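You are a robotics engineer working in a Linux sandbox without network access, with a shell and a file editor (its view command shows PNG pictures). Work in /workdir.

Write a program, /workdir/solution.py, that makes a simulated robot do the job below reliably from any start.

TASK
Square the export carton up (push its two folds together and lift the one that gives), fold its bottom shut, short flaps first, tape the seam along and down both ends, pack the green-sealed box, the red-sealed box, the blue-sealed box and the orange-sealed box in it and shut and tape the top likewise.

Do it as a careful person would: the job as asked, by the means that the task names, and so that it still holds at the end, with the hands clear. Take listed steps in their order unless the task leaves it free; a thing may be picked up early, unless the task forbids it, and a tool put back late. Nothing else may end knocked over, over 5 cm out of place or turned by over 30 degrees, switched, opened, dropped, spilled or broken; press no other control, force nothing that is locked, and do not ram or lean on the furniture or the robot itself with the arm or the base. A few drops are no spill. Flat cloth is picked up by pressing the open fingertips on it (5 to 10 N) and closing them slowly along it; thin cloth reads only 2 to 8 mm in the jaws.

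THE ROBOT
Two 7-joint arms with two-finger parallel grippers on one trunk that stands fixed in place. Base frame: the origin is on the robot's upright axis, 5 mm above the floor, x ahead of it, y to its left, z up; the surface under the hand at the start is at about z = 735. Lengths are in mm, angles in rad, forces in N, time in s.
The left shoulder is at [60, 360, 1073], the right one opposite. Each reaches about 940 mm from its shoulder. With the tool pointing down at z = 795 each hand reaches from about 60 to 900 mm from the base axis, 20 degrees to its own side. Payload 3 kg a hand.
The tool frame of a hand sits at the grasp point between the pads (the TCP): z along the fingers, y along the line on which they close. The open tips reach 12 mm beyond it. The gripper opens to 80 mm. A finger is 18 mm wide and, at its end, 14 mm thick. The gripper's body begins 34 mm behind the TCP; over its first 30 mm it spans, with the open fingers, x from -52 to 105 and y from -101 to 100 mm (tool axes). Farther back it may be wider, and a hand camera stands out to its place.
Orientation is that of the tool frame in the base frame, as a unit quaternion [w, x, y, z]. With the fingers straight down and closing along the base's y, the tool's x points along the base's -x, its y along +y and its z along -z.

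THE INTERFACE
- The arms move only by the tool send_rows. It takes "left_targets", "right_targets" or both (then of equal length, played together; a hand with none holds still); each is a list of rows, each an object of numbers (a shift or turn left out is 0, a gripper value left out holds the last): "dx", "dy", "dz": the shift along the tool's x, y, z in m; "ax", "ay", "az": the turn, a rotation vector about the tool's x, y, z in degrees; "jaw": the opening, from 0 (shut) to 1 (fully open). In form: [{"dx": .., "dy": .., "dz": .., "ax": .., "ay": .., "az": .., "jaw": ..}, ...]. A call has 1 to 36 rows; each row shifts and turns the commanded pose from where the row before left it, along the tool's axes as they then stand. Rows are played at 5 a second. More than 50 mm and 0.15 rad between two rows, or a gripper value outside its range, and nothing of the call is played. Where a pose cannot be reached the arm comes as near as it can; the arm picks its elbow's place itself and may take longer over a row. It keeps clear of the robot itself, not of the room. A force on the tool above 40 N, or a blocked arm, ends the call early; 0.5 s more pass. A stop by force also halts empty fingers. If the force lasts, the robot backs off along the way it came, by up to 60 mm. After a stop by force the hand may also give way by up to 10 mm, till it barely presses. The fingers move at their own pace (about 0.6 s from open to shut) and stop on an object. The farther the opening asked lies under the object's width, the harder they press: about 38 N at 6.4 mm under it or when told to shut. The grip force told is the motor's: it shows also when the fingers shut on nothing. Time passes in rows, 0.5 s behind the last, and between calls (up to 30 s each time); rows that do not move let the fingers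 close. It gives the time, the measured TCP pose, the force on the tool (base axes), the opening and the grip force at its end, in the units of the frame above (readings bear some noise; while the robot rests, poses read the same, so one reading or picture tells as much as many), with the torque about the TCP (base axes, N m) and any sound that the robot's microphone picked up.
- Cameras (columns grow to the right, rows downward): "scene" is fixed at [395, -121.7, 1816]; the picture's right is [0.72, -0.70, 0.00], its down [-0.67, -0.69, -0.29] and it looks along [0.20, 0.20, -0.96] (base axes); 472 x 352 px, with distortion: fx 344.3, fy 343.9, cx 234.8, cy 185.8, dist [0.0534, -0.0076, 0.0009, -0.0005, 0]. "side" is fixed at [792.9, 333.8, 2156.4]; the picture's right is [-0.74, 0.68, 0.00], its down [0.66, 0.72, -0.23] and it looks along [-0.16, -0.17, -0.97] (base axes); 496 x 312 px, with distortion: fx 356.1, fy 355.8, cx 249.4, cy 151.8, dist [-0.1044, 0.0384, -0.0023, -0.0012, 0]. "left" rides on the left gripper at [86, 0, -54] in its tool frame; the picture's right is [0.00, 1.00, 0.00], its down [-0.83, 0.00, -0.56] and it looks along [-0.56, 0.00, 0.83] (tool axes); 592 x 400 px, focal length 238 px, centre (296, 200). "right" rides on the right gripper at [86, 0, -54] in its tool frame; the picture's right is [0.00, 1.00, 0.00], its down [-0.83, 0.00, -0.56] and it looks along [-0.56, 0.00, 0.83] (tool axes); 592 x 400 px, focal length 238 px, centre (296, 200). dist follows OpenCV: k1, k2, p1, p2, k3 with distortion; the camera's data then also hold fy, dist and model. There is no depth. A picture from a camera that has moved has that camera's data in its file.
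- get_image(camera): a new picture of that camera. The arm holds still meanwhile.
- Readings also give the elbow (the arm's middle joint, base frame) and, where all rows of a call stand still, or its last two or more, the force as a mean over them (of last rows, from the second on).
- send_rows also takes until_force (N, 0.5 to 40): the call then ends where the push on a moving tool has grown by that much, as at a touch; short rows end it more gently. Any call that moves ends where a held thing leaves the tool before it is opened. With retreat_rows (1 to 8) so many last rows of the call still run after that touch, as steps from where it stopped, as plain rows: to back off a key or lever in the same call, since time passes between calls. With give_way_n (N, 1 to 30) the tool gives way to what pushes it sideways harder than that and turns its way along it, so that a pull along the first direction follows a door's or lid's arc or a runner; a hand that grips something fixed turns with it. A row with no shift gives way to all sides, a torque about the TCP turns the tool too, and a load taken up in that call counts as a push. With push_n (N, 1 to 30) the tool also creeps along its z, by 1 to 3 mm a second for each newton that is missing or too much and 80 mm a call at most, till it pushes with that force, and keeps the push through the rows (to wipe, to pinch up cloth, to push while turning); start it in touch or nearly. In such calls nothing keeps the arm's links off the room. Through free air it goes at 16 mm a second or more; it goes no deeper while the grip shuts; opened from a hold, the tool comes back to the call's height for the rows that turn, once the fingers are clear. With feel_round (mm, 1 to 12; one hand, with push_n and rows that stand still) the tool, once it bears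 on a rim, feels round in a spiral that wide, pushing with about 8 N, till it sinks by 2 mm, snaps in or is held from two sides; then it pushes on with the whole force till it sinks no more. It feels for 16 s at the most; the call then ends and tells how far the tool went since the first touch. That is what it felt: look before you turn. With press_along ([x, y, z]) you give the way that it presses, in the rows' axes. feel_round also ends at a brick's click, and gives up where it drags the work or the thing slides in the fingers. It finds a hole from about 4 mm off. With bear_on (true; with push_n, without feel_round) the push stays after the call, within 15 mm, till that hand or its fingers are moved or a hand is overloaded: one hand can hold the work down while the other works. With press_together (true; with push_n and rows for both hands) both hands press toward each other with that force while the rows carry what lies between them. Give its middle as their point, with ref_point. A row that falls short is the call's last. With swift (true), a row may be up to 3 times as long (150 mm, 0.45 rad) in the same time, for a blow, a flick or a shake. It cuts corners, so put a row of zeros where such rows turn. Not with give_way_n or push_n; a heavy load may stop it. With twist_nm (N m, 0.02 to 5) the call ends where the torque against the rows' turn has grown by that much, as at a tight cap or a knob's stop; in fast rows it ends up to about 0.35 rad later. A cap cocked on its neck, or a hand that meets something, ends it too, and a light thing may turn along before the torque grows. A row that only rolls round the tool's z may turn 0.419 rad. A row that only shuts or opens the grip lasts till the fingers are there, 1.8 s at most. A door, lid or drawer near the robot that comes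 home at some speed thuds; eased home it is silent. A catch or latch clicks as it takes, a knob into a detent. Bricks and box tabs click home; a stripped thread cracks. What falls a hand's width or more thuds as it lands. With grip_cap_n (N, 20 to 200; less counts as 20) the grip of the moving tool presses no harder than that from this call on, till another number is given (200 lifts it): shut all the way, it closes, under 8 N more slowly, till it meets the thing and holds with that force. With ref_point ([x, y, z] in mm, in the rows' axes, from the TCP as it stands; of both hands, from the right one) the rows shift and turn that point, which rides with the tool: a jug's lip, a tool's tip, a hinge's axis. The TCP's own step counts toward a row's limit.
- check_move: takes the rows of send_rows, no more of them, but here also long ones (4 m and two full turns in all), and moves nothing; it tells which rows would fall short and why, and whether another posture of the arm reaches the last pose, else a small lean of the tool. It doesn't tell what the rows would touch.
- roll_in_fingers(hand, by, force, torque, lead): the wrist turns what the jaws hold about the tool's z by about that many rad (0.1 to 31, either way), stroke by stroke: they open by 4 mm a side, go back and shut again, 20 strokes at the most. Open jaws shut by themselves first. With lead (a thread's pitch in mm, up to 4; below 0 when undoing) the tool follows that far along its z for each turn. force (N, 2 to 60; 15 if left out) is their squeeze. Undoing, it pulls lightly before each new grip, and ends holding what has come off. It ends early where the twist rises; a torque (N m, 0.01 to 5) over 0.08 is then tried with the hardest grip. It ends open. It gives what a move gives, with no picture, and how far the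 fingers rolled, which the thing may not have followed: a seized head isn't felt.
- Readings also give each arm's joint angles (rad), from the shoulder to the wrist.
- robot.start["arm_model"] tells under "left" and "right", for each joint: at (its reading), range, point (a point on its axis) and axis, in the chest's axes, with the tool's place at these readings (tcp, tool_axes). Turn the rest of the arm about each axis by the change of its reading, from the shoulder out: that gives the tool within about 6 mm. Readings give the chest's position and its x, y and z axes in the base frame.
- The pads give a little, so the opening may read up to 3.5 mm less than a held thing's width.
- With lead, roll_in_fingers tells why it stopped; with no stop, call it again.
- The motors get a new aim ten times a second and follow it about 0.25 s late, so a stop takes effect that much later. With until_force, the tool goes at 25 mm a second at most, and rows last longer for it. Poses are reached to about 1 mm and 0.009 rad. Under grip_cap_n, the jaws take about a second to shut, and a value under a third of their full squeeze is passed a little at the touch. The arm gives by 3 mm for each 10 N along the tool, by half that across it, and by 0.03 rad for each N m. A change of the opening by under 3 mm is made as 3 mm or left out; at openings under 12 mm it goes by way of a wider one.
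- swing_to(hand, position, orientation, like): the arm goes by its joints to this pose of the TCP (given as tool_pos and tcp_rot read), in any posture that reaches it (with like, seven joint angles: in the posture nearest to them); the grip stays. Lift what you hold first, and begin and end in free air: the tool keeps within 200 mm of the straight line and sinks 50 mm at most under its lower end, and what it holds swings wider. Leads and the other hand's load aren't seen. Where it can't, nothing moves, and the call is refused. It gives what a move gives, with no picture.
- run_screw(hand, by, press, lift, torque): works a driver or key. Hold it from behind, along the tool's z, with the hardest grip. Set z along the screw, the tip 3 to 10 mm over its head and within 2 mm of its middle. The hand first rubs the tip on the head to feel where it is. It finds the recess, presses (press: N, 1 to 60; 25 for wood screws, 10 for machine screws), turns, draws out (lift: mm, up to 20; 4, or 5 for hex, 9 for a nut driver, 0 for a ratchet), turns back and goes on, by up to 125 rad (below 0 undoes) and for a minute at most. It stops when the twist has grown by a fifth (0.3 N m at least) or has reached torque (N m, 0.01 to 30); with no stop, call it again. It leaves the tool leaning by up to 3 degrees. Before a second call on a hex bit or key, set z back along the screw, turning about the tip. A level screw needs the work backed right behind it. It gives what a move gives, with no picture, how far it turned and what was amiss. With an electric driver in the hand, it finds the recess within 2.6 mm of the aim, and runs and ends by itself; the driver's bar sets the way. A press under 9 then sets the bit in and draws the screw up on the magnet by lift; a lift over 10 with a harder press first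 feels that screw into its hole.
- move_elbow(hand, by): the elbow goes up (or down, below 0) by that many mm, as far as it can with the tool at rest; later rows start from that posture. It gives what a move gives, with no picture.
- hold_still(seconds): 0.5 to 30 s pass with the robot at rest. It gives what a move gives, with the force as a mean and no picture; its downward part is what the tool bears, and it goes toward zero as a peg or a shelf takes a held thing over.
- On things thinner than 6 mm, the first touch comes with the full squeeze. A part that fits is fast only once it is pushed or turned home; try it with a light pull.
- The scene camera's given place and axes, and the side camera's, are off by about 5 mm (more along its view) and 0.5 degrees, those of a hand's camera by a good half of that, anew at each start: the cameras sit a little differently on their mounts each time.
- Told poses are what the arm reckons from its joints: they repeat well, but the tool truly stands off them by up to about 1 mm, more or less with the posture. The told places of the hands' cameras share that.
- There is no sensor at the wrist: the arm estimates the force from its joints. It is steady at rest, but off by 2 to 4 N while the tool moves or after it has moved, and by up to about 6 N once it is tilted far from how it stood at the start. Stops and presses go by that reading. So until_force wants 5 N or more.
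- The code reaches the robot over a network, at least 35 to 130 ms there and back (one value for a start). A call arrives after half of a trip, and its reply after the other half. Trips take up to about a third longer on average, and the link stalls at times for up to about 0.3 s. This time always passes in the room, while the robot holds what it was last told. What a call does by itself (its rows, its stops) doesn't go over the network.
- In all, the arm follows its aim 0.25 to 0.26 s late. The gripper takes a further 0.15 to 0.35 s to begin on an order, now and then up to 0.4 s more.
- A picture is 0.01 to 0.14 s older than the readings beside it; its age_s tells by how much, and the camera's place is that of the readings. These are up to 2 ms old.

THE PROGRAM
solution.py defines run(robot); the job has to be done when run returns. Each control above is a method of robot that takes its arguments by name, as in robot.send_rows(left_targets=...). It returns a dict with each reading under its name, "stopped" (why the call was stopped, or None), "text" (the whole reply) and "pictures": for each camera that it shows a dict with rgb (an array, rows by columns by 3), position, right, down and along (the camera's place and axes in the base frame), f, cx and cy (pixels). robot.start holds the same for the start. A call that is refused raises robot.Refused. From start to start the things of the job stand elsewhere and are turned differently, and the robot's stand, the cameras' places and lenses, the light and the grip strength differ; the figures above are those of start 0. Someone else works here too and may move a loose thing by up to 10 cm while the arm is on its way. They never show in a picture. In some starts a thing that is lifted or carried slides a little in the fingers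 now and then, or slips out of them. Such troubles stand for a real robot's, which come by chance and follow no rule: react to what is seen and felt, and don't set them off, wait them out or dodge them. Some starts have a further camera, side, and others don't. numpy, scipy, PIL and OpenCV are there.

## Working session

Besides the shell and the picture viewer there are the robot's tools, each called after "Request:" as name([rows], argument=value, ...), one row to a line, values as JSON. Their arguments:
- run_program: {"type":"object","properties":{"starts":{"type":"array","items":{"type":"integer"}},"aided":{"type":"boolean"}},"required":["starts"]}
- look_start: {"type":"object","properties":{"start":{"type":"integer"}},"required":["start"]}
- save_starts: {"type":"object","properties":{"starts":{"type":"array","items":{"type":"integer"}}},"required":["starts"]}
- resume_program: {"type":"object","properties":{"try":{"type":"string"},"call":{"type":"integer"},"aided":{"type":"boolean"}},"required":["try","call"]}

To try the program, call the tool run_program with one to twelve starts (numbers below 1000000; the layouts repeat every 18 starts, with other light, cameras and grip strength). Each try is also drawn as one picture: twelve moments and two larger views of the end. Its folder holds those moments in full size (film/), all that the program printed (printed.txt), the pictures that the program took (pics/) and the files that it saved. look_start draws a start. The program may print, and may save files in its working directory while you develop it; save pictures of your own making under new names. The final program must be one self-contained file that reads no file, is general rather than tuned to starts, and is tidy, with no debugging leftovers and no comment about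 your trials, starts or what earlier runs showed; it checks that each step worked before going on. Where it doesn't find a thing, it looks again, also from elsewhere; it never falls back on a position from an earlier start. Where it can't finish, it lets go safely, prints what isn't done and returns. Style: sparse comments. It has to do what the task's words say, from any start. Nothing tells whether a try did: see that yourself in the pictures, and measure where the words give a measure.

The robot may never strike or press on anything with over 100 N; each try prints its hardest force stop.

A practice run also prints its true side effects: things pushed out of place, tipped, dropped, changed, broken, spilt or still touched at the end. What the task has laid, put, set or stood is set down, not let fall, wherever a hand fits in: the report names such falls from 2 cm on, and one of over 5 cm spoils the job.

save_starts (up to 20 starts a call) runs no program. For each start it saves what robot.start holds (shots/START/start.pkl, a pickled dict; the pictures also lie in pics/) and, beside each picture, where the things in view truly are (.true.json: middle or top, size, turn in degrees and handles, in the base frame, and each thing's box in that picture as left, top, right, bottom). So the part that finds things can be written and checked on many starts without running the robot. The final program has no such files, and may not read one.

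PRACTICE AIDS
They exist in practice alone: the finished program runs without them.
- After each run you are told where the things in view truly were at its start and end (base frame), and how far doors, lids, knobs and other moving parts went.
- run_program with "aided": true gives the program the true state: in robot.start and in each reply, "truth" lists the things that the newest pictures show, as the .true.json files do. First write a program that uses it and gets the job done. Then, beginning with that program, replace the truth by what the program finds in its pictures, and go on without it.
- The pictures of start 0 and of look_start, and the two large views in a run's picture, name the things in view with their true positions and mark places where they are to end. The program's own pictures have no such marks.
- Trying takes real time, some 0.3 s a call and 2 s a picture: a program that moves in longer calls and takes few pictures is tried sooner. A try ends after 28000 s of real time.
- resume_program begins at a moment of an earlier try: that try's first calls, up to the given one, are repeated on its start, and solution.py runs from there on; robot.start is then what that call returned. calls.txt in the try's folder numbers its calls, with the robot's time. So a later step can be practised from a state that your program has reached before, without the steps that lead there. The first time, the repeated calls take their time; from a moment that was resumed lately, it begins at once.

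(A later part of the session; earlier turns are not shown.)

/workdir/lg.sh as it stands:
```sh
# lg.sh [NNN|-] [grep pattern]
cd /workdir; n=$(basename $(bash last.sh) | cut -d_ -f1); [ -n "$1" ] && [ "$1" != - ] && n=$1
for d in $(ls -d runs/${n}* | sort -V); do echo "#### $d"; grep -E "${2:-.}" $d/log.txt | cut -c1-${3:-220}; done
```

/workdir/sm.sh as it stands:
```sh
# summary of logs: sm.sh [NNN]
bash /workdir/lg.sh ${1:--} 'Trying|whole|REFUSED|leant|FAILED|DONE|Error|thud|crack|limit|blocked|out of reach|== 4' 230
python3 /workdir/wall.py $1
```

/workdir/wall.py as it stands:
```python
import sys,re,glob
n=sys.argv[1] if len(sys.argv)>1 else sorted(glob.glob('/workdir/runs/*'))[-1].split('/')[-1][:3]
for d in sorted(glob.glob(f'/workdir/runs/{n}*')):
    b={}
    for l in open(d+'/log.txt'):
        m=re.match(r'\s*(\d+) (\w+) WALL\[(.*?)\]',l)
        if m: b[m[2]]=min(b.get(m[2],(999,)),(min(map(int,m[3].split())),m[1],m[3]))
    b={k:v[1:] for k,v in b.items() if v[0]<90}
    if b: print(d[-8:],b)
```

```bash
cd /workdir && bash sm.sh
```

```text
#### runs/090_start8
== 4 square the carton up call 41 t 55.3 [480.  80. -24.]
DONE t 994.9
#### runs/090_start11
== 4 square the carton up call 41 t 53.9 [495. 180. -16.]
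Trying to tape the bottom: the tape tore
Trying to tape the bottom: stopped in row 5 (left hand): the held thing left the tool; the commanded pose is now the measured one
Trying to tape the top: stopped (left hand): the held thing left the tool; the commanded pose is now the measured one
Trying to tape the top: the tape gun is not in view
Trying to tape the top: the tape gun is not in view
Trying to tape the top: the tape gun is not in view
FAILED tape the top
#### runs/090_start13
== 4 square the carton up call 41 t 56.2 [510. 180. -20.]
  115 open_carton l F[0 0 -2] w79.6 r F[2 -4 0] w60.0 near[-170 0 4] far[181 1 54] L[-188 13] R[160 70] th20 stopped in row 19 (left hand): the force on the tool passed its limit at 40 N (the readings are from after the stop)
  124 square_up r F[1 -3 -1] w8.2 Q[164 -37 -91 100 -37 81 -50] th2 right hand out of reach, approached as far as the arm can: row 1 (row 1: joint 1 at its end (1 is at the shoulder); short by 3.0 mm and 0.035 rad)
  125 square_up r F[-1 -1 -2] w8.2 Q[164 -37 -91 100 -37 81 -50] th2 right hand out of reach, approached as far as the arm can: row 1 (row 1: joint 1 at its end (1 is at the shoulder); short by 5.0 mm and 0.07 rad)
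  126 square_up r F[1 -2 -1] w8.2 Q[164 -38 -90 100 -39 81 -48] th2 right hand out of reach, approached as far as the arm can: row 1 (row 1: joint 1 at its end (1 is at the shoulder); short by 5.0 mm and 0.052 rad)
  127 square_up r F[2 -2 -1] w8.2 Q[164 -37 -91 100 -37 81 -49] th2 right hand out of reach, approached as far as the arm can: row 1 (row 1: joint 1 at its end (1 is at the shoulder); short by 5.0 mm and 0.052 rad)
  128 square_up r F[1 -2 -2] w8.2 Q[164 -37 -91 100 -37 81 -48] th2 right hand out of reach, approached as far as the arm can: row 1 (row 1: joint 1 at its end (1 is at the shoulder); short by 5.0 mm and 0.052 rad)
  129 square_up r F[0 0 -2] w8.2 Q[164 -37 -91 100 -37 81 -48] th2 right hand out of reach, approached as far as the arm can: row 1 (row 1: joint 1 at its end (1 is at the shoulder); short by 9.0 mm and 0.105 rad)
  130 square_up r F[1 -2 0] w8.2 Q[164 -35 -92 100 -36 80 -48] th2 right hand out of reach, approached as far as the arm can: row 1 (row 1: joint 1 at its end (1 is at the shoulder); short by 8.0 mm and 0.105 rad)
  131 square_up r F[0 -1 1] w8.2 Q[163 -36 -91 101 -37 80 -47] th2 right hand out of reach, approached as far as the arm can: row 1 (row 1: joint 1 at its end (1 is at the shoulder); short by 8.0 mm and 0.105 rad)
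  132 square_up r F[0 -1 0] w8.2 Q[164 -35 -92 101 -36 80 -47] th2 right hand out of reach, approached as far as the arm can: row 1 (row 1: joint 1 at its end (1 is at the shoulder); short by 8.0 mm and 0.087 rad)
  133 square_up r F[0 -1 0] w8.2 Q[164 -37 -91 101 -38 80 -46] th2 right hand out of reach, approached as far as the arm can: row 1 (row 1: joint 1 at its end (1 is at the shoulder); short by 8.0 mm and 0.087 rad)
  134 square_up r F[2 -1 -3] w8.2 Q[164 -35 -92 100 -36 80 -47] th2 right hand out of reach, approached as far as the arm can: row 1 (row 1: joint 1 at its end (1 is at the shoulder); short by 8.0 mm and 0.087 rad)
  135 square_up r F[1 -2 -1] w8.2 Q[164 -37 -91 100 -38 81 -45] th2 right hand out of reach, approached as far as the arm can: row 1 (row 1: joint 1 at its end (1 is at the shoulder); short by 8.0 mm and 0.087 rad)
  136 square_up r F[-1 -2 -1] w8.2 Q[164 -35 -92 100 -36 80 -46] th2 right hand out of reach, approached as far as the arm can: row 1 (row 1: joint 1 at its end (1 is at the shoulder); short by 7.0 mm and 0.087 rad)
  137 square_up r F[0 -3 0] w8.2 Q[164 -37 -91 100 -38 81 -45] th2 right hand out of reach, approached as far as the arm can: row 1 (row 1: joint 1 at its end (1 is at the shoulder); short by 7.0 mm and 0.087 rad)
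  138 square_up r F[0 -2 0] w8.2 Q[164 -35 -92 100 -36 80 -45] th2 right hand out of reach, approached as far as the arm can: row 1 (row 1: joint 1 at its end (1 is at the shoulder); short by 7.0 mm and 0.087 rad)
  139 square_up r F[1 -2 1] w8.2 Q[164 -36 -91 100 -37 80 -44] th2 right hand out of reach, approached as far as the arm can: row 1 (row 1: joint 1 at its end (1 is at the shoulder); short by 7.0 mm and 0.07 rad)
  140 square_up r F[0 -2 0] w8.2 Q[164 -35 -92 100 -36 79 -45] th2 right hand out of reach, approached as far as the arm can: row 1 (row 1: joint 1 at its end (1 is at the shoulder); short by 7.0 mm and 0.07 rad)
  141 square_up r F[1 -1 -1] w8.2 Q[164 -37 -91 100 -37 80 -43] th2 right hand out of reach, approached as far as the arm can: row 1 (row 1: joint 1 at its end (1 is at the shoulder); short by 7.0 mm and 0.07 rad)
  142 square_up r F[0 0 0] w8.2 Q[164 -36 -92 100 -36 79 -44] th2 right hand out of reach, approached as far as the arm can: row 1 (row 1: joint 1 at its end (1 is at the shoulder); short by 7.0 mm and 0.07 rad)
  143 square_up r F[1 0 0] w8.2 Q[164 -36 -91 100 -36 80 -44] th2 right hand out of reach, approached as far as the arm can: row 1 (row 1: joint 1 at its end (1 is at the shoulder); short by 7.0 mm and 0.07 rad)
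  144 square_up r F[1 0 0] w8.2 Q[164 -36 -91 100 -36 80 -44] th2 right hand out of reach, approached as far as the arm can: row 1 (row 1: joint 1 at its end (1 is at the shoulder); short by 7.0 mm and 0.07 rad)
  145 square_up r F[1 0 0] w8.2 Q[164 -36 -91 100 -36 80 -44] th2 right hand out of reach, approached as far as the arm can: row 1 (row 1: joint 1 at its end (1 is at the shoulder); short by 7.0 mm and 0.07 rad)
  146 square_up r F[1 0 0] w8.2 Q[164 -36 -91 100 -36 80 -44] th2 right hand out of reach, approached as far as the arm can: row 1 (row 1: joint 1 at its end (1 is at the shoulder); short by 7.0 mm and 0.07 rad)
  147 square_up r F[1 0 0] w8.2 Q[164 -36 -91 100 -36 80 -44] th2 right hand out of reach, approached as far as the arm can: row 1 (row 1: joint 1 at its end (1 is at the shoulder); short by 7.0 mm and 0.07 rad)
  148 square_up r F[1 0 0] w8.2 Q[164 -36 -91 100 -36 80 -44] th2 right hand out of reach, approached as far as the arm can: row 1 (row 1: joint 1 at its end (1 is at the shoulder); short by 7.0 mm and 0.07 rad)
  149 square_up r F[1 0 0] w8.2 Q[164 -36 -91 100 -36 80 -44] th2 right hand out of reach, approached as far as the arm can: row 1 (row 1: joint 1 at its end (1 is at the shoulder); short by 7.0 mm and 0.07 rad)
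  150 square_up r F[1 0 0] w8.2 Q[164 -36 -91 100 -36 80 -44] th2 right hand out of reach, approached as far as the arm can: row 1 (row 1: joint 1 at its end (1 is at the shoulder); short by 7.0 mm and 0.07 rad)
  151 square_up r F[1 0 0] w8.2 Q[164 -36 -91 100 -36 80 -44] th2 right hand out of reach, approached as far as the arm can: row 1 (row 1: joint 1 at its end (1 is at the shoulder); short by 7.0 mm and 0.07 rad)
  152 square_up r F[1 0 0] w8.2 Q[164 -36 -91 100 -36 80 -44] th2 right hand out of reach, approached as far as the arm can: row 1 (row 1: joint 1 at its end (1 is at the shoulder); short by 7.0 mm and 0.07 rad)
  153 square_up r F[1 0 0] w8.2 Q[164 -36 -91 100 -36 80 -44] th2 right hand out of reach, approached as far as the arm can: row 1 (row 1: joint 1 at its end (1 is at the shoulder); short by 7.0 mm and 0.07 rad)
  154 square_up r F[1 0 0] w8.2 Q[164 -36 -91 100 -36 80 -44] th2 right hand out of reach, approached as far as the arm can: row 1 (row 1: joint 1 at its end (1 is at the shoulder); short by 7.0 mm and 0.07 rad)
  155 square_up r F[1 0 0] w8.2 Q[164 -36 -91 100 -36 80 -44] th2 right hand out of reach, approached as far as the arm can: row 1 (row 1: joint 1 at its end (1 is at the shoulder); short by 7.0 mm and 0.07 rad)
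  156 square_up r F[1 0 0] w8.2 Q[164 -36 -91 100 -36 80 -44] th2 right hand out of reach, approached as far as the arm can: row 1 (row 1: joint 1 at its end (1 is at the shoulder); short by 7.0 mm and 0.07 rad)
  157 square_up r F[1 0 0] w8.2 Q[164 -36 -91 100 -36 80 -44] th2 right hand out of reach, approached as far as the arm can: row 1 (row 1: joint 1 at its end (1 is at the shoulder); short by 7.0 mm and 0.07 rad)
  158 square_up r F[1 0 0] w8.2 Q[164 -36 -91 100 -36 80 -44] th2 right hand out of reach, approached as far as the arm can: row 1 (row 1: joint 1 at its end (1 is at the shoulder); short by 7.0 mm and 0.07 rad)
  159 square_up r F[1 0 0] w8.2 Q[164 -36 -91 100 -36 80 -44] th2 right hand out of reach, approached as far as the arm can: row 1 (row 1: joint 1 at its end (1 is at the shoulder); short by 7.0 mm and 0.07 rad)
  160 square_up r F[1 0 0] w8.2 Q[164 -36 -91 100 -36 80 -44] th2 right hand out of reach, approached as far as the arm can: row 1 (row 1: joint 1 at its end (1 is at the shoulder); short by 7.0 mm and 0.07 rad)
  161 square_up r F[1 0 0] w8.2 Q[164 -36 -91 100 -36 80 -44] th2 right hand out of reach, approached as far as the arm can: row 1 (row 1: joint 1 at its end (1 is at the shoulder); short by 7.0 mm and 0.07 rad)
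  162 square_up r F[1 0 0] w8.2 Q[164 -36 -91 100 -36 80 -44] th2 right hand out of reach, approached as far as the arm can: row 1 (row 1: joint 1 at its end (1 is at the shoulder); short by 7.0 mm and 0.07 rad)
  163 square_up r F[1 0 0] w8.2 Q[164 -36 -91 100 -36 80 -44] th2 right hand out of reach, approached as far as the arm can: row 1 (row 1: joint 1 at its end (1 is at the shoulder); short by 7.0 mm and 0.07 rad)
  164 square_up r F[1 0 0] w8.2 Q[164 -36 -91 100 -36 80 -44] th2 right hand out of reach, approached as far as the arm can: row 1 (row 1: joint 1 at its end (1 is at the shoulder); short by 7.0 mm and 0.07 rad)
  165 square_up r F[1 0 0] w8.2 Q[164 -36 -91 100 -36 80 -44] th2 right hand out of reach, approached as far as the arm can: row 1 (row 1: joint 1 at its end (1 is at the shoulder); short by 7.0 mm and 0.07 rad)
  166 square_up r F[1 0 0] w8.2 Q[164 -36 -91 100 -36 80 -44] th2 right hand out of reach, approached as far as the arm can: row 1 (row 1: joint 1 at its end (1 is at the shoulder); short by 7.0 mm and 0.07 rad)
  167 square_up r F[1 0 0] w8.2 Q[164 -36 -91 100 -36 80 -44] th2 right hand out of reach, approached as far as the arm can: row 1 (row 1: joint 1 at its end (1 is at the shoulder); short by 7.0 mm and 0.07 rad)
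  168 square_up r F[1 0 0] w8.2 Q[164 -36 -91 100 -36 80 -44] th2 right hand out of reach, approached as far as the arm can: row 1 (row 1: joint 1 at its end (1 is at the shoulder); short by 7.0 mm and 0.07 rad)
  169 square_up r F[1 0 0] w8.2 Q[164 -36 -91 100 -36 80 -44] th2 right hand out of reach, approached as far as the arm can: row 1 (row 1: joint 1 at its end (1 is at the shoulder); short by 7.0 mm and 0.07 rad)
  170 square_up r F[1 0 0] w8.2 Q[164 -36 -91 100 -36 80 -44] th2 right hand out of reach, approached as far as the arm can: row 1 (row 1: joint 1 at its end (1 is at the shoulder); short by 7.0 mm and 0.07 rad)
  171 square_up r F[1 0 0] w8.2 Q[164 -36 -91 100 -36 80 -44] th2 right hand out of reach, approached as far as the arm can: row 1 (row 1: joint 1 at its end (1 is at the shoulder); short by 7.0 mm and 0.07 rad)
  172 square_up r F[1 0 0] w8.2 Q[164 -36 -91 100 -36 80 -44] th2 right hand out of reach, approached as far as the arm can: row 1 (row 1: joint 1 at its end (1 is at the shoulder); short by 7.0 mm and 0.07 rad)
  173 square_up r F[1 0 0] w8.2 Q[164 -36 -91 100 -36 80 -44] th2 right hand out of reach, approached as far as the arm can: row 1 (row 1: joint 1 at its end (1 is at the shoulder); short by 7.0 mm and 0.07 rad)
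  174 square_up r F[1 0 0] w8.2 Q[164 -36 -91 100 -36 80 -44] th2 right hand out of reach, approached as far as the arm can: row 1 (row 1: joint 1 at its end (1 is at the shoulder); short by 7.0 mm and 0.07 rad)
  175 square_up r F[1 0 0] w8.2 Q[164 -36 -91 100 -36 80 -44] th2 right hand out of reach, approached as far as the arm can: row 1 (row 1: joint 1 at its end (1 is at the shoulder); short by 7.0 mm and 0.07 rad)
  176 square_up r F[0 0 0] w8.2 Q[164 -36 -91 100 -36 80 -44] th2 right hand out of reach, approached as far as the arm can: row 1 (row 1: joint 1 at its end (1 is at the shoulder); short by 7.0 mm and 0.07 rad)
  177 square_up r F[1 0 0] w8.2 Q[164 -36 -91 100 -36 80 -44] th2 right hand out of reach, approached as far as the arm can: row 1 (row 1: joint 1 at its end (1 is at the shoulder); short by 7.0 mm and 0.07 rad)
  178 square_up r F[1 0 0] w8.2 Q[164 -36 -91 100 -36 80 -44] th2 right hand out of reach, approached as far as the arm can: row 1 (row 1: joint 1 at its end (1 is at the shoulder); short by 7.0 mm and 0.07 rad)
  179 square_up r F[1 0 0] w8.2 Q[164 -36 -91 100 -36 80 -44] th2 right hand out of reach, approached as far as the arm can: row 1 (row 1: joint 1 at its end (1 is at the shoulder); short by 7.0 mm and 0.07 rad)
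  180 square_up r F[1 0 0] w8.2 Q[164 -36 -91 100 -36 80 -44] th2 right hand out of reach, approached as far as the arm can: row 1 (row 1: joint 1 at its end (1 is at the shoulder); short by 7.0 mm and 0.07 rad)
  181 square_up r F[1 0 0] w8.2 Q[164 -36 -91 100 -36 80 -44] th2 right hand out of reach, approached as far as the arm can: row 1 (row 1: joint 1 at its end (1 is at the shoulder); short by 7.0 mm and 0.07 rad)
  182 square_up r F[1 0 0] w8.2 Q[164 -36 -91 100 -36 80 -44] th2 right hand out of reach, approached as far as the arm can: row 1 (row 1: joint 1 at its end (1 is at the shoulder); short by 7.0 mm and 0.07 rad)
  183 square_up r F[1 0 0] w8.2 Q[164 -36 -91 100 -36 80 -44] th2 right hand out of reach, approached as far as the arm can: row 1 (row 1: joint 1 at its end (1 is at the shoulder); short by 7.0 mm and 0.07 rad)
  184 square_up r F[1 0 0] w8.2 Q[164 -36 -91 100 -36 80 -44] th2 right hand out of reach, approached as far as the arm can: row 1 (row 1: joint 1 at its end (1 is at the shoulder); short by 7.0 mm and 0.07 rad)
  185 square_up r F[1 0 0] w8.2 Q[164 -36 -91 100 -36 80 -44] th2 right hand out of reach, approached as far as the arm can: row 1 (row 1: joint 1 at its end (1 is at the shoulder); short by 7.0 mm and 0.07 rad)
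  186 square_up r F[1 0 0] w8.2 Q[164 -36 -91 100 -36 80 -44] th2 right hand out of reach, approached as far as the arm can: row 1 (row 1: joint 1 at its end (1 is at the shoulder); short by 7.0 mm and 0.07 rad)
  187 square_up r F[1 0 0] w8.2 Q[164 -36 -91 100 -36 80 -44] th2 right hand out of reach, approached as far as the arm can: row 1 (row 1: joint 1 at its end (1 is at the shoulder); short by 7.0 mm and 0.07 rad)
  188 square_up r F[1 0 0] w8.2 Q[164 -36 -91 100 -36 80 -44] th2 right hand out of reach, approached as far as the arm can: row 1 (row 1: joint 1 at its end (1 is at the shoulder); short by 7.0 mm and 0.07 rad)
  189 square_up r F[1 0 0] w8.2 Q[164 -36 -91 100 -36 80 -44] th2 right hand out of reach, approached as far as the arm can: row 1 (row 1: joint 1 at its end (1 is at the shoulder); short by 7.0 mm and 0.07 rad)
< truncated lines 83-28164 >
... 28271 square_up r F[0 -4 3] w8.2 Q[164 -36 -91 100 -36 80 -44] th2 right hand out of reach, approached as far as the arm can: row 1 (row 1: joint 1 at its end (1 is at the shoulder); short by 7.0 mm and 0.07 rad)
  28272 square_up r F[0 -4 3] w8.2 Q[164 -36 -91 100 -36 80 -44] th2 right hand out of reach, approached as far as the arm can: row 1 (row 1: joint 1 at its end (1 is at the shoulder); short by 7.0 mm and 0.07 rad)
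  28273 square_up r F[0 -4 3] w8.2 Q[164 -36 -91 100 -36 80 -44] th2 right hand out of reach, approached as far as the arm can: row 1 (row 1: joint 1 at its end (1 is at the shoulder); short by 7.0 mm and 0.07 rad)
  28274 square_up r F[0 -4 3] w8.2 Q[164 -36 -91 100 -36 80 -44] th2 right hand out of reach, approached as far as the arm can: row 1 (row 1: joint 1 at its end (1 is at the shoulder); short by 7.0 mm and 0.07 rad)
  28275 square_up r F[0 -4 3] w8.2 Q[164 -36 -91 100 -36 80 -44] th2 right hand out of reach, approached as far as the arm can: row 1 (row 1: joint 1 at its end (1 is at the shoulder); short by 7.0 mm and 0.07 rad)
  28276 square_up r F[0 -4 3] w8.2 Q[164 -36 -91 100 -36 80 -44] th2 right hand out of reach, approached as far as the arm can: row 1 (row 1: joint 1 at its end (1 is at the shoulder); short by 7.0 mm and 0.07 rad)
  28277 square_up r F[0 -4 3] w8.2 Q[164 -36 -91 100 -36 80 -44] th2 right hand out of reach, approached as far as the arm can: row 1 (row 1: joint 1 at its end (1 is at the shoulder); short by 7.0 mm and 0.07 rad)
  28278 square_up r F[0 -4 3] w8.2 Q[164 -36 -91 100 -36 80 -44] th2 right hand out of reach, approached as far as the arm can: row 1 (row 1: joint 1 at its end (1 is at the shoulder); short by 7.0 mm and 0.07 rad)
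  28279 square_up r F[0 -4 3] w8.2 Q[164 -36 -91 100 -36 80 -44] th2 right hand out of reach, approached as far as the arm can: row 1 (row 1: joint 1 at its end (1 is at the shoulder); short by 7.0 mm and 0.07 rad)
  28280 square_up r F[0 -4 3] w8.2 Q[164 -36 -91 100 -36 80 -44] th2 right hand out of reach, approached as far as the arm can: row 1 (row 1: joint 1 at its end (1 is at the shoulder); short by 7.0 mm and 0.07 rad)
  28281 square_up r F[0 -4 3] w8.2 Q[164 -36 -91 100 -36 80 -44] th2 right hand out of reach, approached as far as the arm can: row 1 (row 1: joint 1 at its end (1 is at the shoulder); short by 7.0 mm and 0.07 rad)
  28282 square_up r F[0 -4 3] w8.2 Q[164 -36 -91 100 -36 80 -44] th2 right hand out of reach, approached as far as the arm can: row 1 (row 1: joint 1 at its end (1 is at the shoulder); short by 7.0 mm and 0.07 rad)
  28283 square_up r F[0 -4 3] w8.2 Q[164 -36 -91 100 -36 80 -44] th2 right hand out of reach, approached as far as the arm can: row 1 (row 1: joint 1 at its end (1 is at the shoulder); short by 7.0 mm and 0.07 rad)
  28284 square_up r F[0 -4 3] w8.2 Q[164 -36 -91 100 -36 80 -44] th2 right hand out of reach, approached as far as the arm can: row 1 (row 1: joint 1 at its end (1 is at the shoulder); short by 7.0 mm and 0.07 rad)
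  28285 square_up r F[0 -4 3] w8.2 Q[164 -36 -91 100 -36 80 -44] th2 right hand out of reach, approached as far as the arm can: row 1 (row 1: joint 1 at its end (1 is at the shoulder); short by 7.0 mm and 0.07 rad)
  28286 square_up r F[0 -4 3] w8.2 Q[164 -36 -91 100 -36 80 -44] th2 right hand out of reach, approached as far as the arm can: row 1 (row 1: joint 1 at its end (1 is at the shoulder); short by 7.0 mm and 0.07 rad)
  28287 square_up r F[0 -4 3] w8.2 Q[164 -36 -91 100 -36 80 -44] th2 right hand out of reach, approached as far as the arm can: row 1 (row 1: joint 1 at its end (1 is at the shoulder); short by 7.0 mm and 0.07 rad)
  28288 square_up r F[0 -4 3] w8.2 Q[164 -36 -91 100 -36 80 -44] th2 right hand out of reach, approached as far as the arm can: row 1 (row 1: joint 1 at its end (1 is at the shoulder); short by 7.0 mm and 0.07 rad)
  28289 square_up r F[0 -4 3] w8.2 Q[164 -36 -91 100 -36 80 -44] th2 right hand out of reach, approached as far as the arm can: row 1 (row 1: joint 1 at its end (1 is at the shoulder); short by 7.0 mm and 0.07 rad)
  28290 square_up r F[0 -4 3] w8.2 Q[164 -36 -91 100 -36 80 -44] th2 right hand out of reach, approached as far as the arm can: row 1 (row 1: joint 1 at its end (1 is at the shoulder); short by 7.0 mm and 0.07 rad)
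  28291 square_up r F[0 -4 3] w8.2 Q[164 -36 -91 100 -36 80 -44] th2 right hand out of reach, approached as far as the arm can: row 1 (row 1: joint 1 at its end (1 is at the shoulder); short by 7.0 mm and 0.07 rad)
  28292 square_up r F[0 -4 3] w8.2 Q[164 -36 -91 100 -36 80 -44] th2 right hand out of reach, approached as far as the arm can: row 1 (row 1: joint 1 at its end (1 is at the shoulder); short by 7.0 mm and 0.07 rad)
  28293 square_up r F[0 -4 3] w8.2 Q[164 -36 -91 100 -36 80 -44] th2 right hand out of reach, approached as far as the arm can: row 1 (row 1: joint 1 at its end (1 is at the shoulder); short by 7.0 mm and 0.07 rad)
  28294 square_up r F[0 -4 3] w8.2 Q[164 -36 -91 100 -36 80 -44] th2 right hand out of reach, approached as far as the arm can: row 1 (row 1: joint 1 at its end (1 is at the shoulder); short by 7.0 mm and 0.07 rad)
  28295 square_up r F[0 -4 3] w8.2 Q[164 -36 -91 100 -36 80 -44] th2 right hand out of reach, approached as far as the arm can: row 1 (row 1: joint 1 at its end (1 is at the shoulder); short by 7.0 mm and 0.07 rad)
  28296 square_up r F[0 -4 3] w8.2 Q[164 -36 -91 100 -36 80 -44] th2 right hand out of reach, approached as far as the arm can: row 1 (row 1: joint 1 at its end (1 is at the shoulder); short by 7.0 mm and 0.07 rad)
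  28297 square_up r F[0 -4 3] w8.2 Q[164 -36 -91 100 -36 80 -44] th2 right hand out of reach, approached as far as the arm can: row 1 (row 1: joint 1 at its end (1 is at the shoulder); short by 7.0 mm and 0.07 rad)
  28298 square_up r F[0 -4 3] w8.2 Q[164 -36 -91 100 -36 80 -44] th2 right hand out of reach, approached as far as the arm can: row 1 (row 1: joint 1 at its end (1 is at the shoulder); short by 7.0 mm and 0.07 rad)
  28299 square_up r F[0 -4 3] w8.2 Q[164 -36 -91 100 -36 80 -44] th2 right hand out of reach, approached as far as the arm can: row 1 (row 1: joint 1 at its end (1 is at the shoulder); short by 7.0 mm and 0.07 rad)
  28300 square_up r F[0 -4 3] w8.2 Q[164 -36 -91 100 -36 80 -44] th2 right hand out of reach, approached as far as the arm can: row 1 (row 1: joint 1 at its end (1 is at the shoulder); short by 7.0 mm and 0.07 rad)
  28301 square_up r F[0 -4 3] w8.2 Q[164 -36 -91 100 -36 80 -44] th2 right hand out of reach, approached as far as the arm can: row 1 (row 1: joint 1 at its end (1 is at the shoulder); short by 7.0 mm and 0.07 rad)
  28302 square_up r F[0 -4 3] w8.2 Q[164 -36 -91 100 -36 80 -44] th2 right hand out of reach, approached as far as the arm can: row 1 (row 1: joint 1 at its end (1 is at the shoulder); short by 7.0 mm and 0.07 rad)
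  28303 square_up r F[0 -4 3] w8.2 Q[164 -36 -91 100 -36 80 -44] th2 right hand out of reach, approached as far as the arm can: row 1 (row 1: joint 1 at its end (1 is at the shoulder); short by 7.0 mm and 0.07 rad)
  28304 square_up r F[0 -4 3] w8.2 Q[164 -36 -91 100 -36 80 -44] th2 right hand out of reach, approached as far as the arm can: row 1 (row 1: joint 1 at its end (1 is at the shoulder); short by 7.0 mm and 0.07 rad)
  28305 square_up r F[0 -4 3] w8.2 Q[164 -36 -91 100 -36 80 -44] th2 right hand out of reach, approached as far as the arm can: row 1 (row 1: joint 1 at its end (1 is at the shoulder); short by 7.0 mm and 0.07 rad)
  28306 square_up r F[0 -4 3] w8.2 Q[164 -36 -91 100 -36 80 -44] th2 right hand out of reach, approached as far as the arm can: row 1 (row 1: joint 1 at its end (1 is at the shoulder); short by 7.0 mm and 0.07 rad)
  28307 square_up r F[0 -4 3] w8.2 Q[164 -36 -91 100 -36 80 -44] th2 right hand out of reach, approached as far as the arm can: row 1 (row 1: joint 1 at its end (1 is at the shoulder); short by 7.0 mm and 0.07 rad)
  28308 square_up r F[0 -4 3] w8.2 Q[164 -36 -91 100 -36 80 -44] th2 right hand out of reach, approached as far as the arm can: row 1 (row 1: joint 1 at its end (1 is at the shoulder); short by 7.0 mm and 0.07 rad)
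  28309 square_up r F[0 -4 3] w8.2 Q[164 -36 -91 100 -36 80 -44] th2 right hand out of reach, approached as far as the arm can: row 1 (row 1: joint 1 at its end (1 is at the shoulder); short by 7.0 mm and 0.07 rad)
  28310 square_up r F[0 -4 3] w8.2 Q[164 -36 -91 100 -36 80 -44] th2 right hand out of reach, approached as far as the arm can: row 1 (row 1: joint 1 at its end (1 is at the shoulder); short by 7.0 mm and 0.07 rad)
  28311 square_up r F[0 -4 3] w8.2 Q[164 -36 -91 100 -36 80 -44] th2 right hand out of reach, approached as far as the arm can: row 1 (row 1: joint 1 at its end (1 is at the shoulder); short by 7.0 mm and 0.07 rad)
  28312 square_up r F[0 -4 3] w8.2 Q[164 -36 -91 100 -36 80 -44] th2 right hand out of reach, approached as far as the arm can: row 1 (row 1: joint 1 at its end (1 is at the shoulder); short by 7.0 mm and 0.07 rad)
  28313 square_up r F[0 -4 3] w8.2 Q[164 -36 -91 100 -36 80 -44] th2 right hand out of reach, approached as far as the arm can: row 1 (row 1: joint 1 at its end (1 is at the shoulder); short by 7.0 mm and 0.07 rad)
  28314 square_up r F[0 -4 3] w8.2 Q[164 -36 -91 100 -36 80 -44] th2 right hand out of reach, approached as far as the arm can: row 1 (row 1: joint 1 at its end (1 is at the shoulder); short by 7.0 mm and 0.07 rad)
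  28315 square_up r F[0 -4 3] w8.2 Q[164 -36 -91 100 -36 80 -44] th2 right hand out of reach, approached as far as the arm can: row 1 (row 1: joint 1 at its end (1 is at the shoulder); short by 7.0 mm and 0.07 rad)
  28316 square_up r F[0 -4 3] w8.2 Q[164 -36 -91 100 -36 80 -44] th2 right hand out of reach, approached as far as the arm can: row 1 (row 1: joint 1 at its end (1 is at the shoulder); short by 7.0 mm and 0.07 rad)
  28317 square_up r F[0 -4 3] w8.2 Q[164 -36 -91 100 -36 80 -44] th2 right hand out of reach, approached as far as the arm can: row 1 (row 1: joint 1 at its end (1 is at the shoulder); short by 7.0 mm and 0.07 rad)
  28318 square_up r F[0 -4 3] w8.2 Q[164 -36 -91 100 -36 80 -44] th2 right hand out of reach, approached as far as the arm can: row 1 (row 1: joint 1 at its end (1 is at the shoulder); short by 7.0 mm and 0.07 rad)
  28319 square_up r F[0 -4 3] w8.2 Q[164 -36 -91 100 -36 80 -44] th2 right hand out of reach, approached as far as the arm can: row 1 (row 1: joint 1 at its end (1 is at the shoulder); short by 7.0 mm and 0.07 rad)
  28320 square_up r F[0 -4 3] w8.2 Q[164 -36 -91 100 -36 80 -44] th2 right hand out of reach, approached as far as the arm can: row 1 (row 1: joint 1 at its end (1 is at the shoulder); short by 7.0 mm and 0.07 rad)
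  28321 square_up r F[0 -4 3] w8.2 Q[164 -36 -91 100 -36 80 -44] th2 right hand out of reach, approached as far as the arm can: row 1 (row 1: joint 1 at its end (1 is at the shoulder); short by 7.0 mm and 0.07 rad)
  28322 square_up r F[0 -4 3] w8.2 Q[164 -36 -91 100 -36 80 -44] th2 right hand out of reach, approached as far as the arm can: row 1 (row 1: joint 1 at its end (1 is at the shoulder); short by 7.0 mm and 0.07 rad)
  28323 square_up r F[0 -4 3] w8.2 Q[164 -36 -91 100 -36 80 -44] th2 right hand out of reach, approached as far as the arm can: row 1 (row 1: joint 1 at its end (1 is at the shoulder); short by 7.0 mm and 0.07 rad)
  28324 square_up r F[0 -4 3] w8.2 Q[164 -36 -91 100 -36 80 -44] th2 right hand out of reach, approached as far as the arm can: row 1 (row 1: joint 1 at its end (1 is at the shoulder); short by 7.0 mm and 0.07 rad)
  28325 square_up r F[0 -4 3] w8.2 Q[164 -36 -91 100 -36 80 -44] th2 right hand out of reach, approached as far as the arm can: row 1 (row 1: joint 1 at its end (1 is at the shoulder); short by 7.0 mm and 0.07 rad)
  28326 square_up r F[0 -4 3] w8.2 Q[164 -36 -91 100 -36 80 -44] th2 right hand out of reach, approached as far as the arm can: row 1 (row 1: joint 1 at its end (1 is at the shoulder); short by 7.0 mm and 0.07 rad)
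  28327 square_up r F[0 -4 3] w8.2 Q[164 -36 -91 100 -36 80 -44] th2 right hand out of reach, approached as far as the arm can: row 1 (row 1: joint 1 at its end (1 is at the shoulder); short by 7.0 mm and 0.07 rad)
  28328 square_up r F[0 -4 3] w8.2 Q[164 -36 -91 100 -36 80 -44] th2 right hand out of reach, approached as far as the arm can: row 1 (row 1: joint 1 at its end (1 is at the shoulder); short by 7.0 mm and 0.07 rad)
  28329 square_up r F[0 -4 3] w8.2 Q[164 -36 -91 100 -36 80 -44] th2 right hand out of reach, approached as far as the arm can: row 1 (row 1: joint 1 at its end (1 is at the shoulder); short by 7.0 mm and 0.07 rad)
  28330 square_up r F[0 -4 3] w8.2 Q[164 -36 -91 100 -36 80 -44] th2 right hand out of reach, approached as far as the arm can: row 1 (row 1: joint 1 at its end (1 is at the shoulder); short by 7.0 mm and 0.07 rad)
  28331 square_up r F[0 -4 3] w8.2 Q[164 -36 -91 100 -36 80 -44] th2 right hand out of reach, approached as far as the arm can: row 1 (row 1: joint 1 at its end (1 is at the shoulder); short by 7.0 mm and 0.07 rad)
  28332 square_up r F[0 -4 3] w8.2 Q[164 -36 -91 100 -36 80 -44] th2 right hand out of reach, approached as far as the arm can: row 1 (row 1: joint 1 at its end (1 is at the shoulder); short by 7.0 mm and 0.07 rad)
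  28333 square_up r F[0 -4 3] w8.2 Q[164 -36 -91 100 -36 80 -44] th2 right hand out of reach, approached as far as the arm can: row 1 (row 1: joint 1 at its end (1 is at the shoulder); short by 7.0 mm and 0.07 rad)
  28334 square_up r F[0 -4 3] w8.2 Q[164 -36 -91 100 -36 80 -44] th2 right hand out of reach, approached as far as the arm can: row 1 (row 1: joint 1 at its end (1 is at the shoulder); short by 7.0 mm and 0.07 rad)
  28335 square_up r F[0 -4 3] w8.2 Q[164 -36 -91 100 -36 80 -44] th2 right hand out of reach, approached as far as the arm can: row 1 (row 1: joint 1 at its end (1 is at the shoulder); short by 7.0 mm and 0.07 rad)
  28336 square_up r F[0 -4 3] w8.2 Q[164 -36 -91 100 -36 80 -44] th2 right hand out of reach, approached as far as the arm can: row 1 (row 1: joint 1 at its end (1 is at the shoulder); short by 7.0 mm and 0.07 rad)
  28337 square_up r F[0 -4 3] w8.2 Q[164 -36 -91 100 -36 80 -44] th2 right hand out of reach, approached as far as the arm can: row 1 (row 1: joint 1 at its end (1 is at the shoulder); short by 7.0 mm and 0.07 rad)
  28338 square_up r F[0 -4 3] w8.2 Q[164 -36 -91 100 -36 80 -44] th2 right hand out of reach, approached as far as the arm can: row 1 (row 1: joint 1 at its end (1 is at the shoulder); short by 7.0 mm and 0.07 rad)
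#### runs/090_start14
== 4 square the carton up call 41 t 57.7 [450.  40. -28.]
DONE t 1034.6
#### runs/090_start15
== 4 square the carton up call 41 t 52.6 [450.  60. -32.]
DONE t 969.2
#### runs/090_start16
== 4 square the carton up call 41 t 54.8 [450.  40. -28.]
DONE t 990.6
#### runs/090_start17
== 4 square the carton up call 41 t 55.7 [465.  60. -28.]
DONE t 1030.1
```

```bash
cd /workdir && wc -l src/*.py && cat src/a_base.py src/b_move.py
```

```text
   80 src/a_base.py
  203 src/b_move.py
  164 src/c_see.py
   91 src/d_find.py
  103 src/e_poses.py
  137 src/f_room.py
  653 src/g_job.py
    9 src/h_run.py
  133 src/z_dev.py
 1573 total
"""Erect a flat carton, tape its bottom, pack four sealed boxes in it and tape its top.

Lengths are in mm and angles in degrees. A pose is (position, rotation matrix[, jaw opening]).
"""
import contextlib
import functools
import itertools
import re

import cv2
import numpy as np
from scipy import ndimage
from scipy.spatial.transform import Rotation

X, Y, Z = np.eye(3)
FLAT = np.array([1.0, 1.0, 0.0])
SIDES = {"left": 1, "right": -1}
SEALS = ("green", "red", "blue", "orange")

LENGTH, WIDTH, HEIGHT, FLAP, BOARD = 209.5, 149.5, 151.0, 75.0, 3.5
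HALF_FLAT, FLAT_TOP = (LENGTH + WIDTH) / 2, 13.1
BOX_TOP = 130.0
TIP, PALM = 12.0, 34.0
CAMERA, CAMERA_VIEW = np.array([86.0, 0.0, -54.0]), np.array([-0.56, 0.0, 0.83])
RIM_OVER, RIM_UPRIGHT = FLAP + HEIGHT, HEIGHT + 1.2
GUN_WRIST = -190.0
GUN_HUB, GUN_GRIP, GUN_ROLLER = np.array([[37.0, 9.8, 53.4], [-40.0, -17.5, 29.0], [141.5, -50.5, 29.0]])


class Trouble(Exception):
    """A step did not work."""


def require(condition, otherwise):
    if not condition:
        raise Trouble(otherwise)


def vec(*values):
    return np.array(values, float)


def unit(v):
    return v / np.linalg.norm(v)


def sin(angle):
    return np.sin(np.radians(angle))


def cos(angle):
    return np.cos(np.radians(angle))


def heading(v):
    return np.degrees(np.arctan2(v[1], v[0]))


def wrap(angle, period=360):
    return (angle + period / 2) % period - period / 2


def rot(axis, angle):
    return Rotation.from_rotvec(axis * np.radians(angle)).as_matrix()


def frame(z, x):
    z = unit(z)
    x = unit(x - z * (z @ x))
    return np.c_[x, np.cross(z, x), z]


def grid(*axes):
    return np.array(list(itertools.product(*axes)), float)


def raised(pose, by):
    return (pose[0] + Z * by,) + tuple(pose[1:])


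# ---------------------------------------------------------------- moving

class Site:
    """A frame that stands on the table."""

    def __init__(self, x=0.0, y=0.0, turn=0.0, z=0.0):
        self.origin, self.axes = vec(x, y, z), rot(Z, turn)

    def world(self, points):
        return self.origin + points @ self.axes.T

    def local(self, points):
        return (points - self.origin) @ self.axes

    def pose(self, pose):
        return (self.world(pose[0]), self.axes @ pose[1]) + tuple(pose[2:])


class ArmModel:
    def __init__(self, start, hand):
        model, chest = start["arm_model"][hand], vec(*start["chest position"])
        self.rest, self.limits = vec(*model["at"]), np.array(model["range"]).T
        self.points, self.axes = np.array(model["point"]) + chest, np.array([unit(vec(*a)) for a in model["axis"]])
        self.tool, self.tool_axes = vec(*model["tcp"]) + chest, np.array(model["tool_axes"]).T
        self.roll_sign = np.sign(self.axes[6] @ self.tool_axes[:, 2])

    def forward(self, joints):
        turn, shift, points, axes = np.eye(3), np.zeros(3), [], []
        steps = Rotation.from_rotvec(self.axes * (joints - self.rest)[:, None]).as_matrix()
        for point, axis, step in zip(self.points, self.axes, steps):
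            points.append(turn @ point + shift)
            axes.append(turn @ axis)
            shift, turn = shift + turn @ (point - step @ point), turn @ step
        return turn @ self.tool + shift, turn @ self.tool_axes, np.array(points), np.array(axes)

    def posture(self, pose, wrist=None):
        """Joint angles for the pose, and the degrees left to the nearest limit (below 0: no reach).

        The elbow is up, unless the last joint's angle is given.
        """
        bearing = heading(pose[0] - 200 * pose[1][:, 2] - self.points[0]) * self.axes[0, 2]
        if wrist is None:
            joints, free = np.radians(vec(bearing, 0, 0, 115, 0, 60, 0)), np.arange(7) != 2
            level = self.forward(joints)[1].T @ pose[1]
            joints[6] = self.roll_sign * np.arctan2(level[1, 0] - level[0, 1], level[0, 0] + level[1, 1])
        else:
            joints, free = np.radians(vec(bearing, 30, 0, 125, 0, 5, wrist)), np.arange(7) != 6
        for _ in range(25):
            tool, turn, points, axes = self.forward(joints)
            miss = np.r_[(pose[0] - tool) / 300, Rotation.from_matrix(pose[1] @ turn.T).as_rotvec()]
            slopes = np.r_[np.cross(axes, tool - points).T / 300, axes.T] * free
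            step = slopes.T @ np.linalg.solve(slopes @ slopes.T + 1e-3 * np.eye(6), miss)
            joints += step / max(1, abs(step).max() / 0.4)
            if abs(miss).max() < 1e-3:
                break
        middle = self.limits[:, 6].mean()
        joints[6] = middle + wrap(joints[6] - middle, 2 * np.pi)
        spare = np.degrees(np.r_[joints - self.limits[0], self.limits[1] - joints, joints[3] - 0.6].min())
        return joints, spare if abs(miss).max() < 0.005 else -20 - 100 * abs(miss).max()

    def forearm(self, pose):
        """Points about 45 mm under the skin of the forearm, which bulges towards the robot's middle."""
        _, _, points, axes = self.forward(self.posture(pose)[0])
        back, bulge = unit(points[3] - points[5]), -np.sign(self.points[0, 1]) * axes[5]
        return points[5] + np.array([(0, 0), (0, 80), (100, 70), (220, 0)]) @ (back, bulge)

    def lifted(self, pose, height):
        """The pose at no less than this height, drawn in towards the shoulder as far as the arm's length demands."""
        place = np.maximum(pose[0], (-np.inf, -np.inf, height))
        arm = place - 210 * pose[1][:, 2] - self.points[0]
        excess = np.linalg.norm(arm) - 760 if place[2] > pose[0][2] else 0
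        return place - 1.2 * max(excess, 0) * unit(arm * FLAT), pose[1]


class Hands:
    def __init__(self, robot):
        self.robot, self.reply = robot, robot.start
        self.models = {hand: ArmModel(robot.start, hand) for hand in SIDES}
        self.aim = {hand: self.pose(hand) for hand in SIDES}
        self.loaded = set()
        self.heard = ""

    def read(self, hand, name):
        return np.array(self.reply[f"{hand}_{name}"], float)

    def pose(self, hand):
        return self.read(hand, "tool_pos"), Rotation.from_quat(np.roll(self.read(hand, "tcp_rot"), -1)).as_matrix()

    def jaw(self, hand):
        return float(self.read(hand, "gripper_width"))

    def wait(self, seconds):
        self.reply = self.robot.hold_still(seconds=seconds)

    def paths(self, ways, step, turn):
        """Cut the hands' waypoints into equally many short steps; rolls go the way the wrist allows."""
        paths = {hand: [self.aim[hand]] for hand in ways}
        wrists = {hand: model.roll_sign * (self.read(hand, "joint angles")[6] - model.limits[:, 6].mean())
                  for hand, model in self.models.items()}
        for i in range(max(map(len, ways.values()))):
            legs, count = {}, 1
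            for hand, way in ways.items():
                start, goal = paths[hand][-1], way[min(i, len(way) - 1)]
                change = start[1].T @ goal[1]
                lean = np.cross(Z, change[:, 2])
                lean *= np.arctan2(np.linalg.norm(lean), change[2, 2]) / (np.linalg.norm(lean) + 1e-12)
                roll = (Rotation.from_rotvec(-lean) * Rotation.from_matrix(change)).as_rotvec()[2]
                if abs(roll) > 0.6 and abs(wrists[hand] + roll) > np.pi:
                    roll -= 2 * np.pi * np.sign(roll)
                wrists[hand] += roll
                legs[hand] = start, goal, lean, roll
                count = max(count, np.linalg.norm(goal[0] - start[0]) / step,
                            np.degrees(np.linalg.norm(lean + roll * Z)) / turn)
            for hand, (start, goal, lean, roll) in legs.items():
                for part in np.linspace(0, 1, int(np.ceil(count - 1e-6)) + 1)[1:]:
                    change = Rotation.from_rotvec(lean * part) * Rotation.from_rotvec(Z * roll * part)
                    paths[hand].append((start[0] + (goal[0] - start[0]) * part, start[1] @ change.as_matrix()) + goal[2:])
        return {hand: path[1:] for hand, path in paths.items()}

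    def rows(self, hand, path):
        rows = []
        for before, pose in zip([self.aim[hand]] + path, path):
            shift = (pose[0] - before[0]) @ before[1] / 1000
            turn = np.degrees(Rotation.from_matrix(before[1].T @ pose[1]).as_rotvec())
            values = np.r_[shift, turn, np.clip(pose[2:], 0, 80) / 80].tolist()
            rows.append(dict(zip(("dx", "dy", "dz", "ax", "ay", "az", "jaw"), values)))
        return rows

    def move(self, site=Site(), left=None, right=None, step=35, turn=7, **options):
        """Go through poses given in the site's frame. Tells whether an awaited touch ended the move."""
        ways = {hand: [site.pose(pose) for pose in (way if isinstance(way, list) else [way])]
                for hand, way in zip(SIDES, (left, right)) if way is not None}
        may_go_on = step <= 10 and "until_force" not in options
        while all(ways.values()):
            paths = self.paths(ways, step, turn)
            targets = {f"{hand}_targets": self.rows(hand, path[:36]) for hand, path in paths.items()}
            self.reply = self.robot.send_rows(**targets, **options)
            self.heard += self.reply["text"].partition("heard:")[2].split("\n")[0]
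            stop, short = self.reply["stopped"] or "", re.search(r"out of reach.*", self.reply["text"])
            cut = stop or short and short.group()
            self.aim.update({hand: self.pose(hand) if cut else path[:36][-1][:2] for hand, path in paths.items()})
            if "as was asked" in stop:
                return True
            if "passed its limit" in stop and may_go_on:
                may_go_on = False
            elif stop and "left the tool" not in stop or any(f"({hand} hand)" in stop for hand in self.loaded):
                self.halt(stop)
            done = int(re.search(r"\d+", cut).group()) if cut else 36
            for hand, path in paths.items():
                give = (25 if path[done:] else 12) + 0.6 * np.linalg.norm(self.read(hand, "force"))
                if not stop and np.linalg.norm(self.pose(hand)[0] - path[:done][-1][0]) > give:
                    self.halt(f"the {hand} hand fell short of its pose")
                ways[hand] = path[done:]
        return False

    def halt(self, reason):
        self.aim = {hand: self.pose(hand) for hand in SIDES}
        raise Trouble(reason)

    def swing(self, hand, pose, wrist=None):
        """Go through free air by the joints, so that the elbow ends where it should."""
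        joints = self.models[hand].posture(pose, wrist)[0]
        if abs(joints - self.read(hand, "joint angles")).max() > 0.2:
            with contextlib.suppress(self.robot.Refused):
                self.reply = self.robot.swing_to(hand=hand, position=pose[0].tolist(), like=joints.tolist(),
                                                 orientation=np.roll(Rotation.from_matrix(pose[1]).as_quat(), 1).tolist())
                stop = self.reply["stopped"]
                self.aim[hand] = self.pose(hand) if stop else pose[:2]
                return require(not stop, stop)
        return self.move(**{hand: pose[:2]})

    def rise(self, height, hands=SIDES, **pace):
        ways = {hand: [raised(self.aim[hand], min(50, height - self.aim[hand][0][2])),
                       self.models[hand].lifted(self.aim[hand], height)]
                for hand in hands if self.aim[hand][0][2] < height - 5}
        if ways:
            self.move(**ways, **pace)

    def travel(self, site, height, **goals):
        """Rise to a height over the table, go across and come down to the goals."""
        def room_for(hand):
            return min(np.linalg.norm(goals[hand][0] - pose[0]) for other, pose in self.aim.items() if other != hand)

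        goals, height = {hand: site.pose(goal) for hand, goal in goals.items()}, site.origin[2] + height
        self.rise(height, goals)
        for hand in sorted(goals, key=room_for, reverse=True):
            self.swing(hand, self.models[hand].lifted(goals[hand], height))
        self.move(**goals)

    def grip(self, hand, force, jaw=0):
        self.move(**{hand: self.aim[hand] + (jaw,)}, grip_cap_n=force)
        self.loaded.add(hand)
        return self.jaw(hand)

    def release(self, hand, jaw):
        self.loaded.discard(hand)
        self.move(**{hand: [self.aim[hand] + (jaw,)] * 4})


def both(pose_for):
    return {hand: pose_for(side) for hand, side in SIDES.items()}
```

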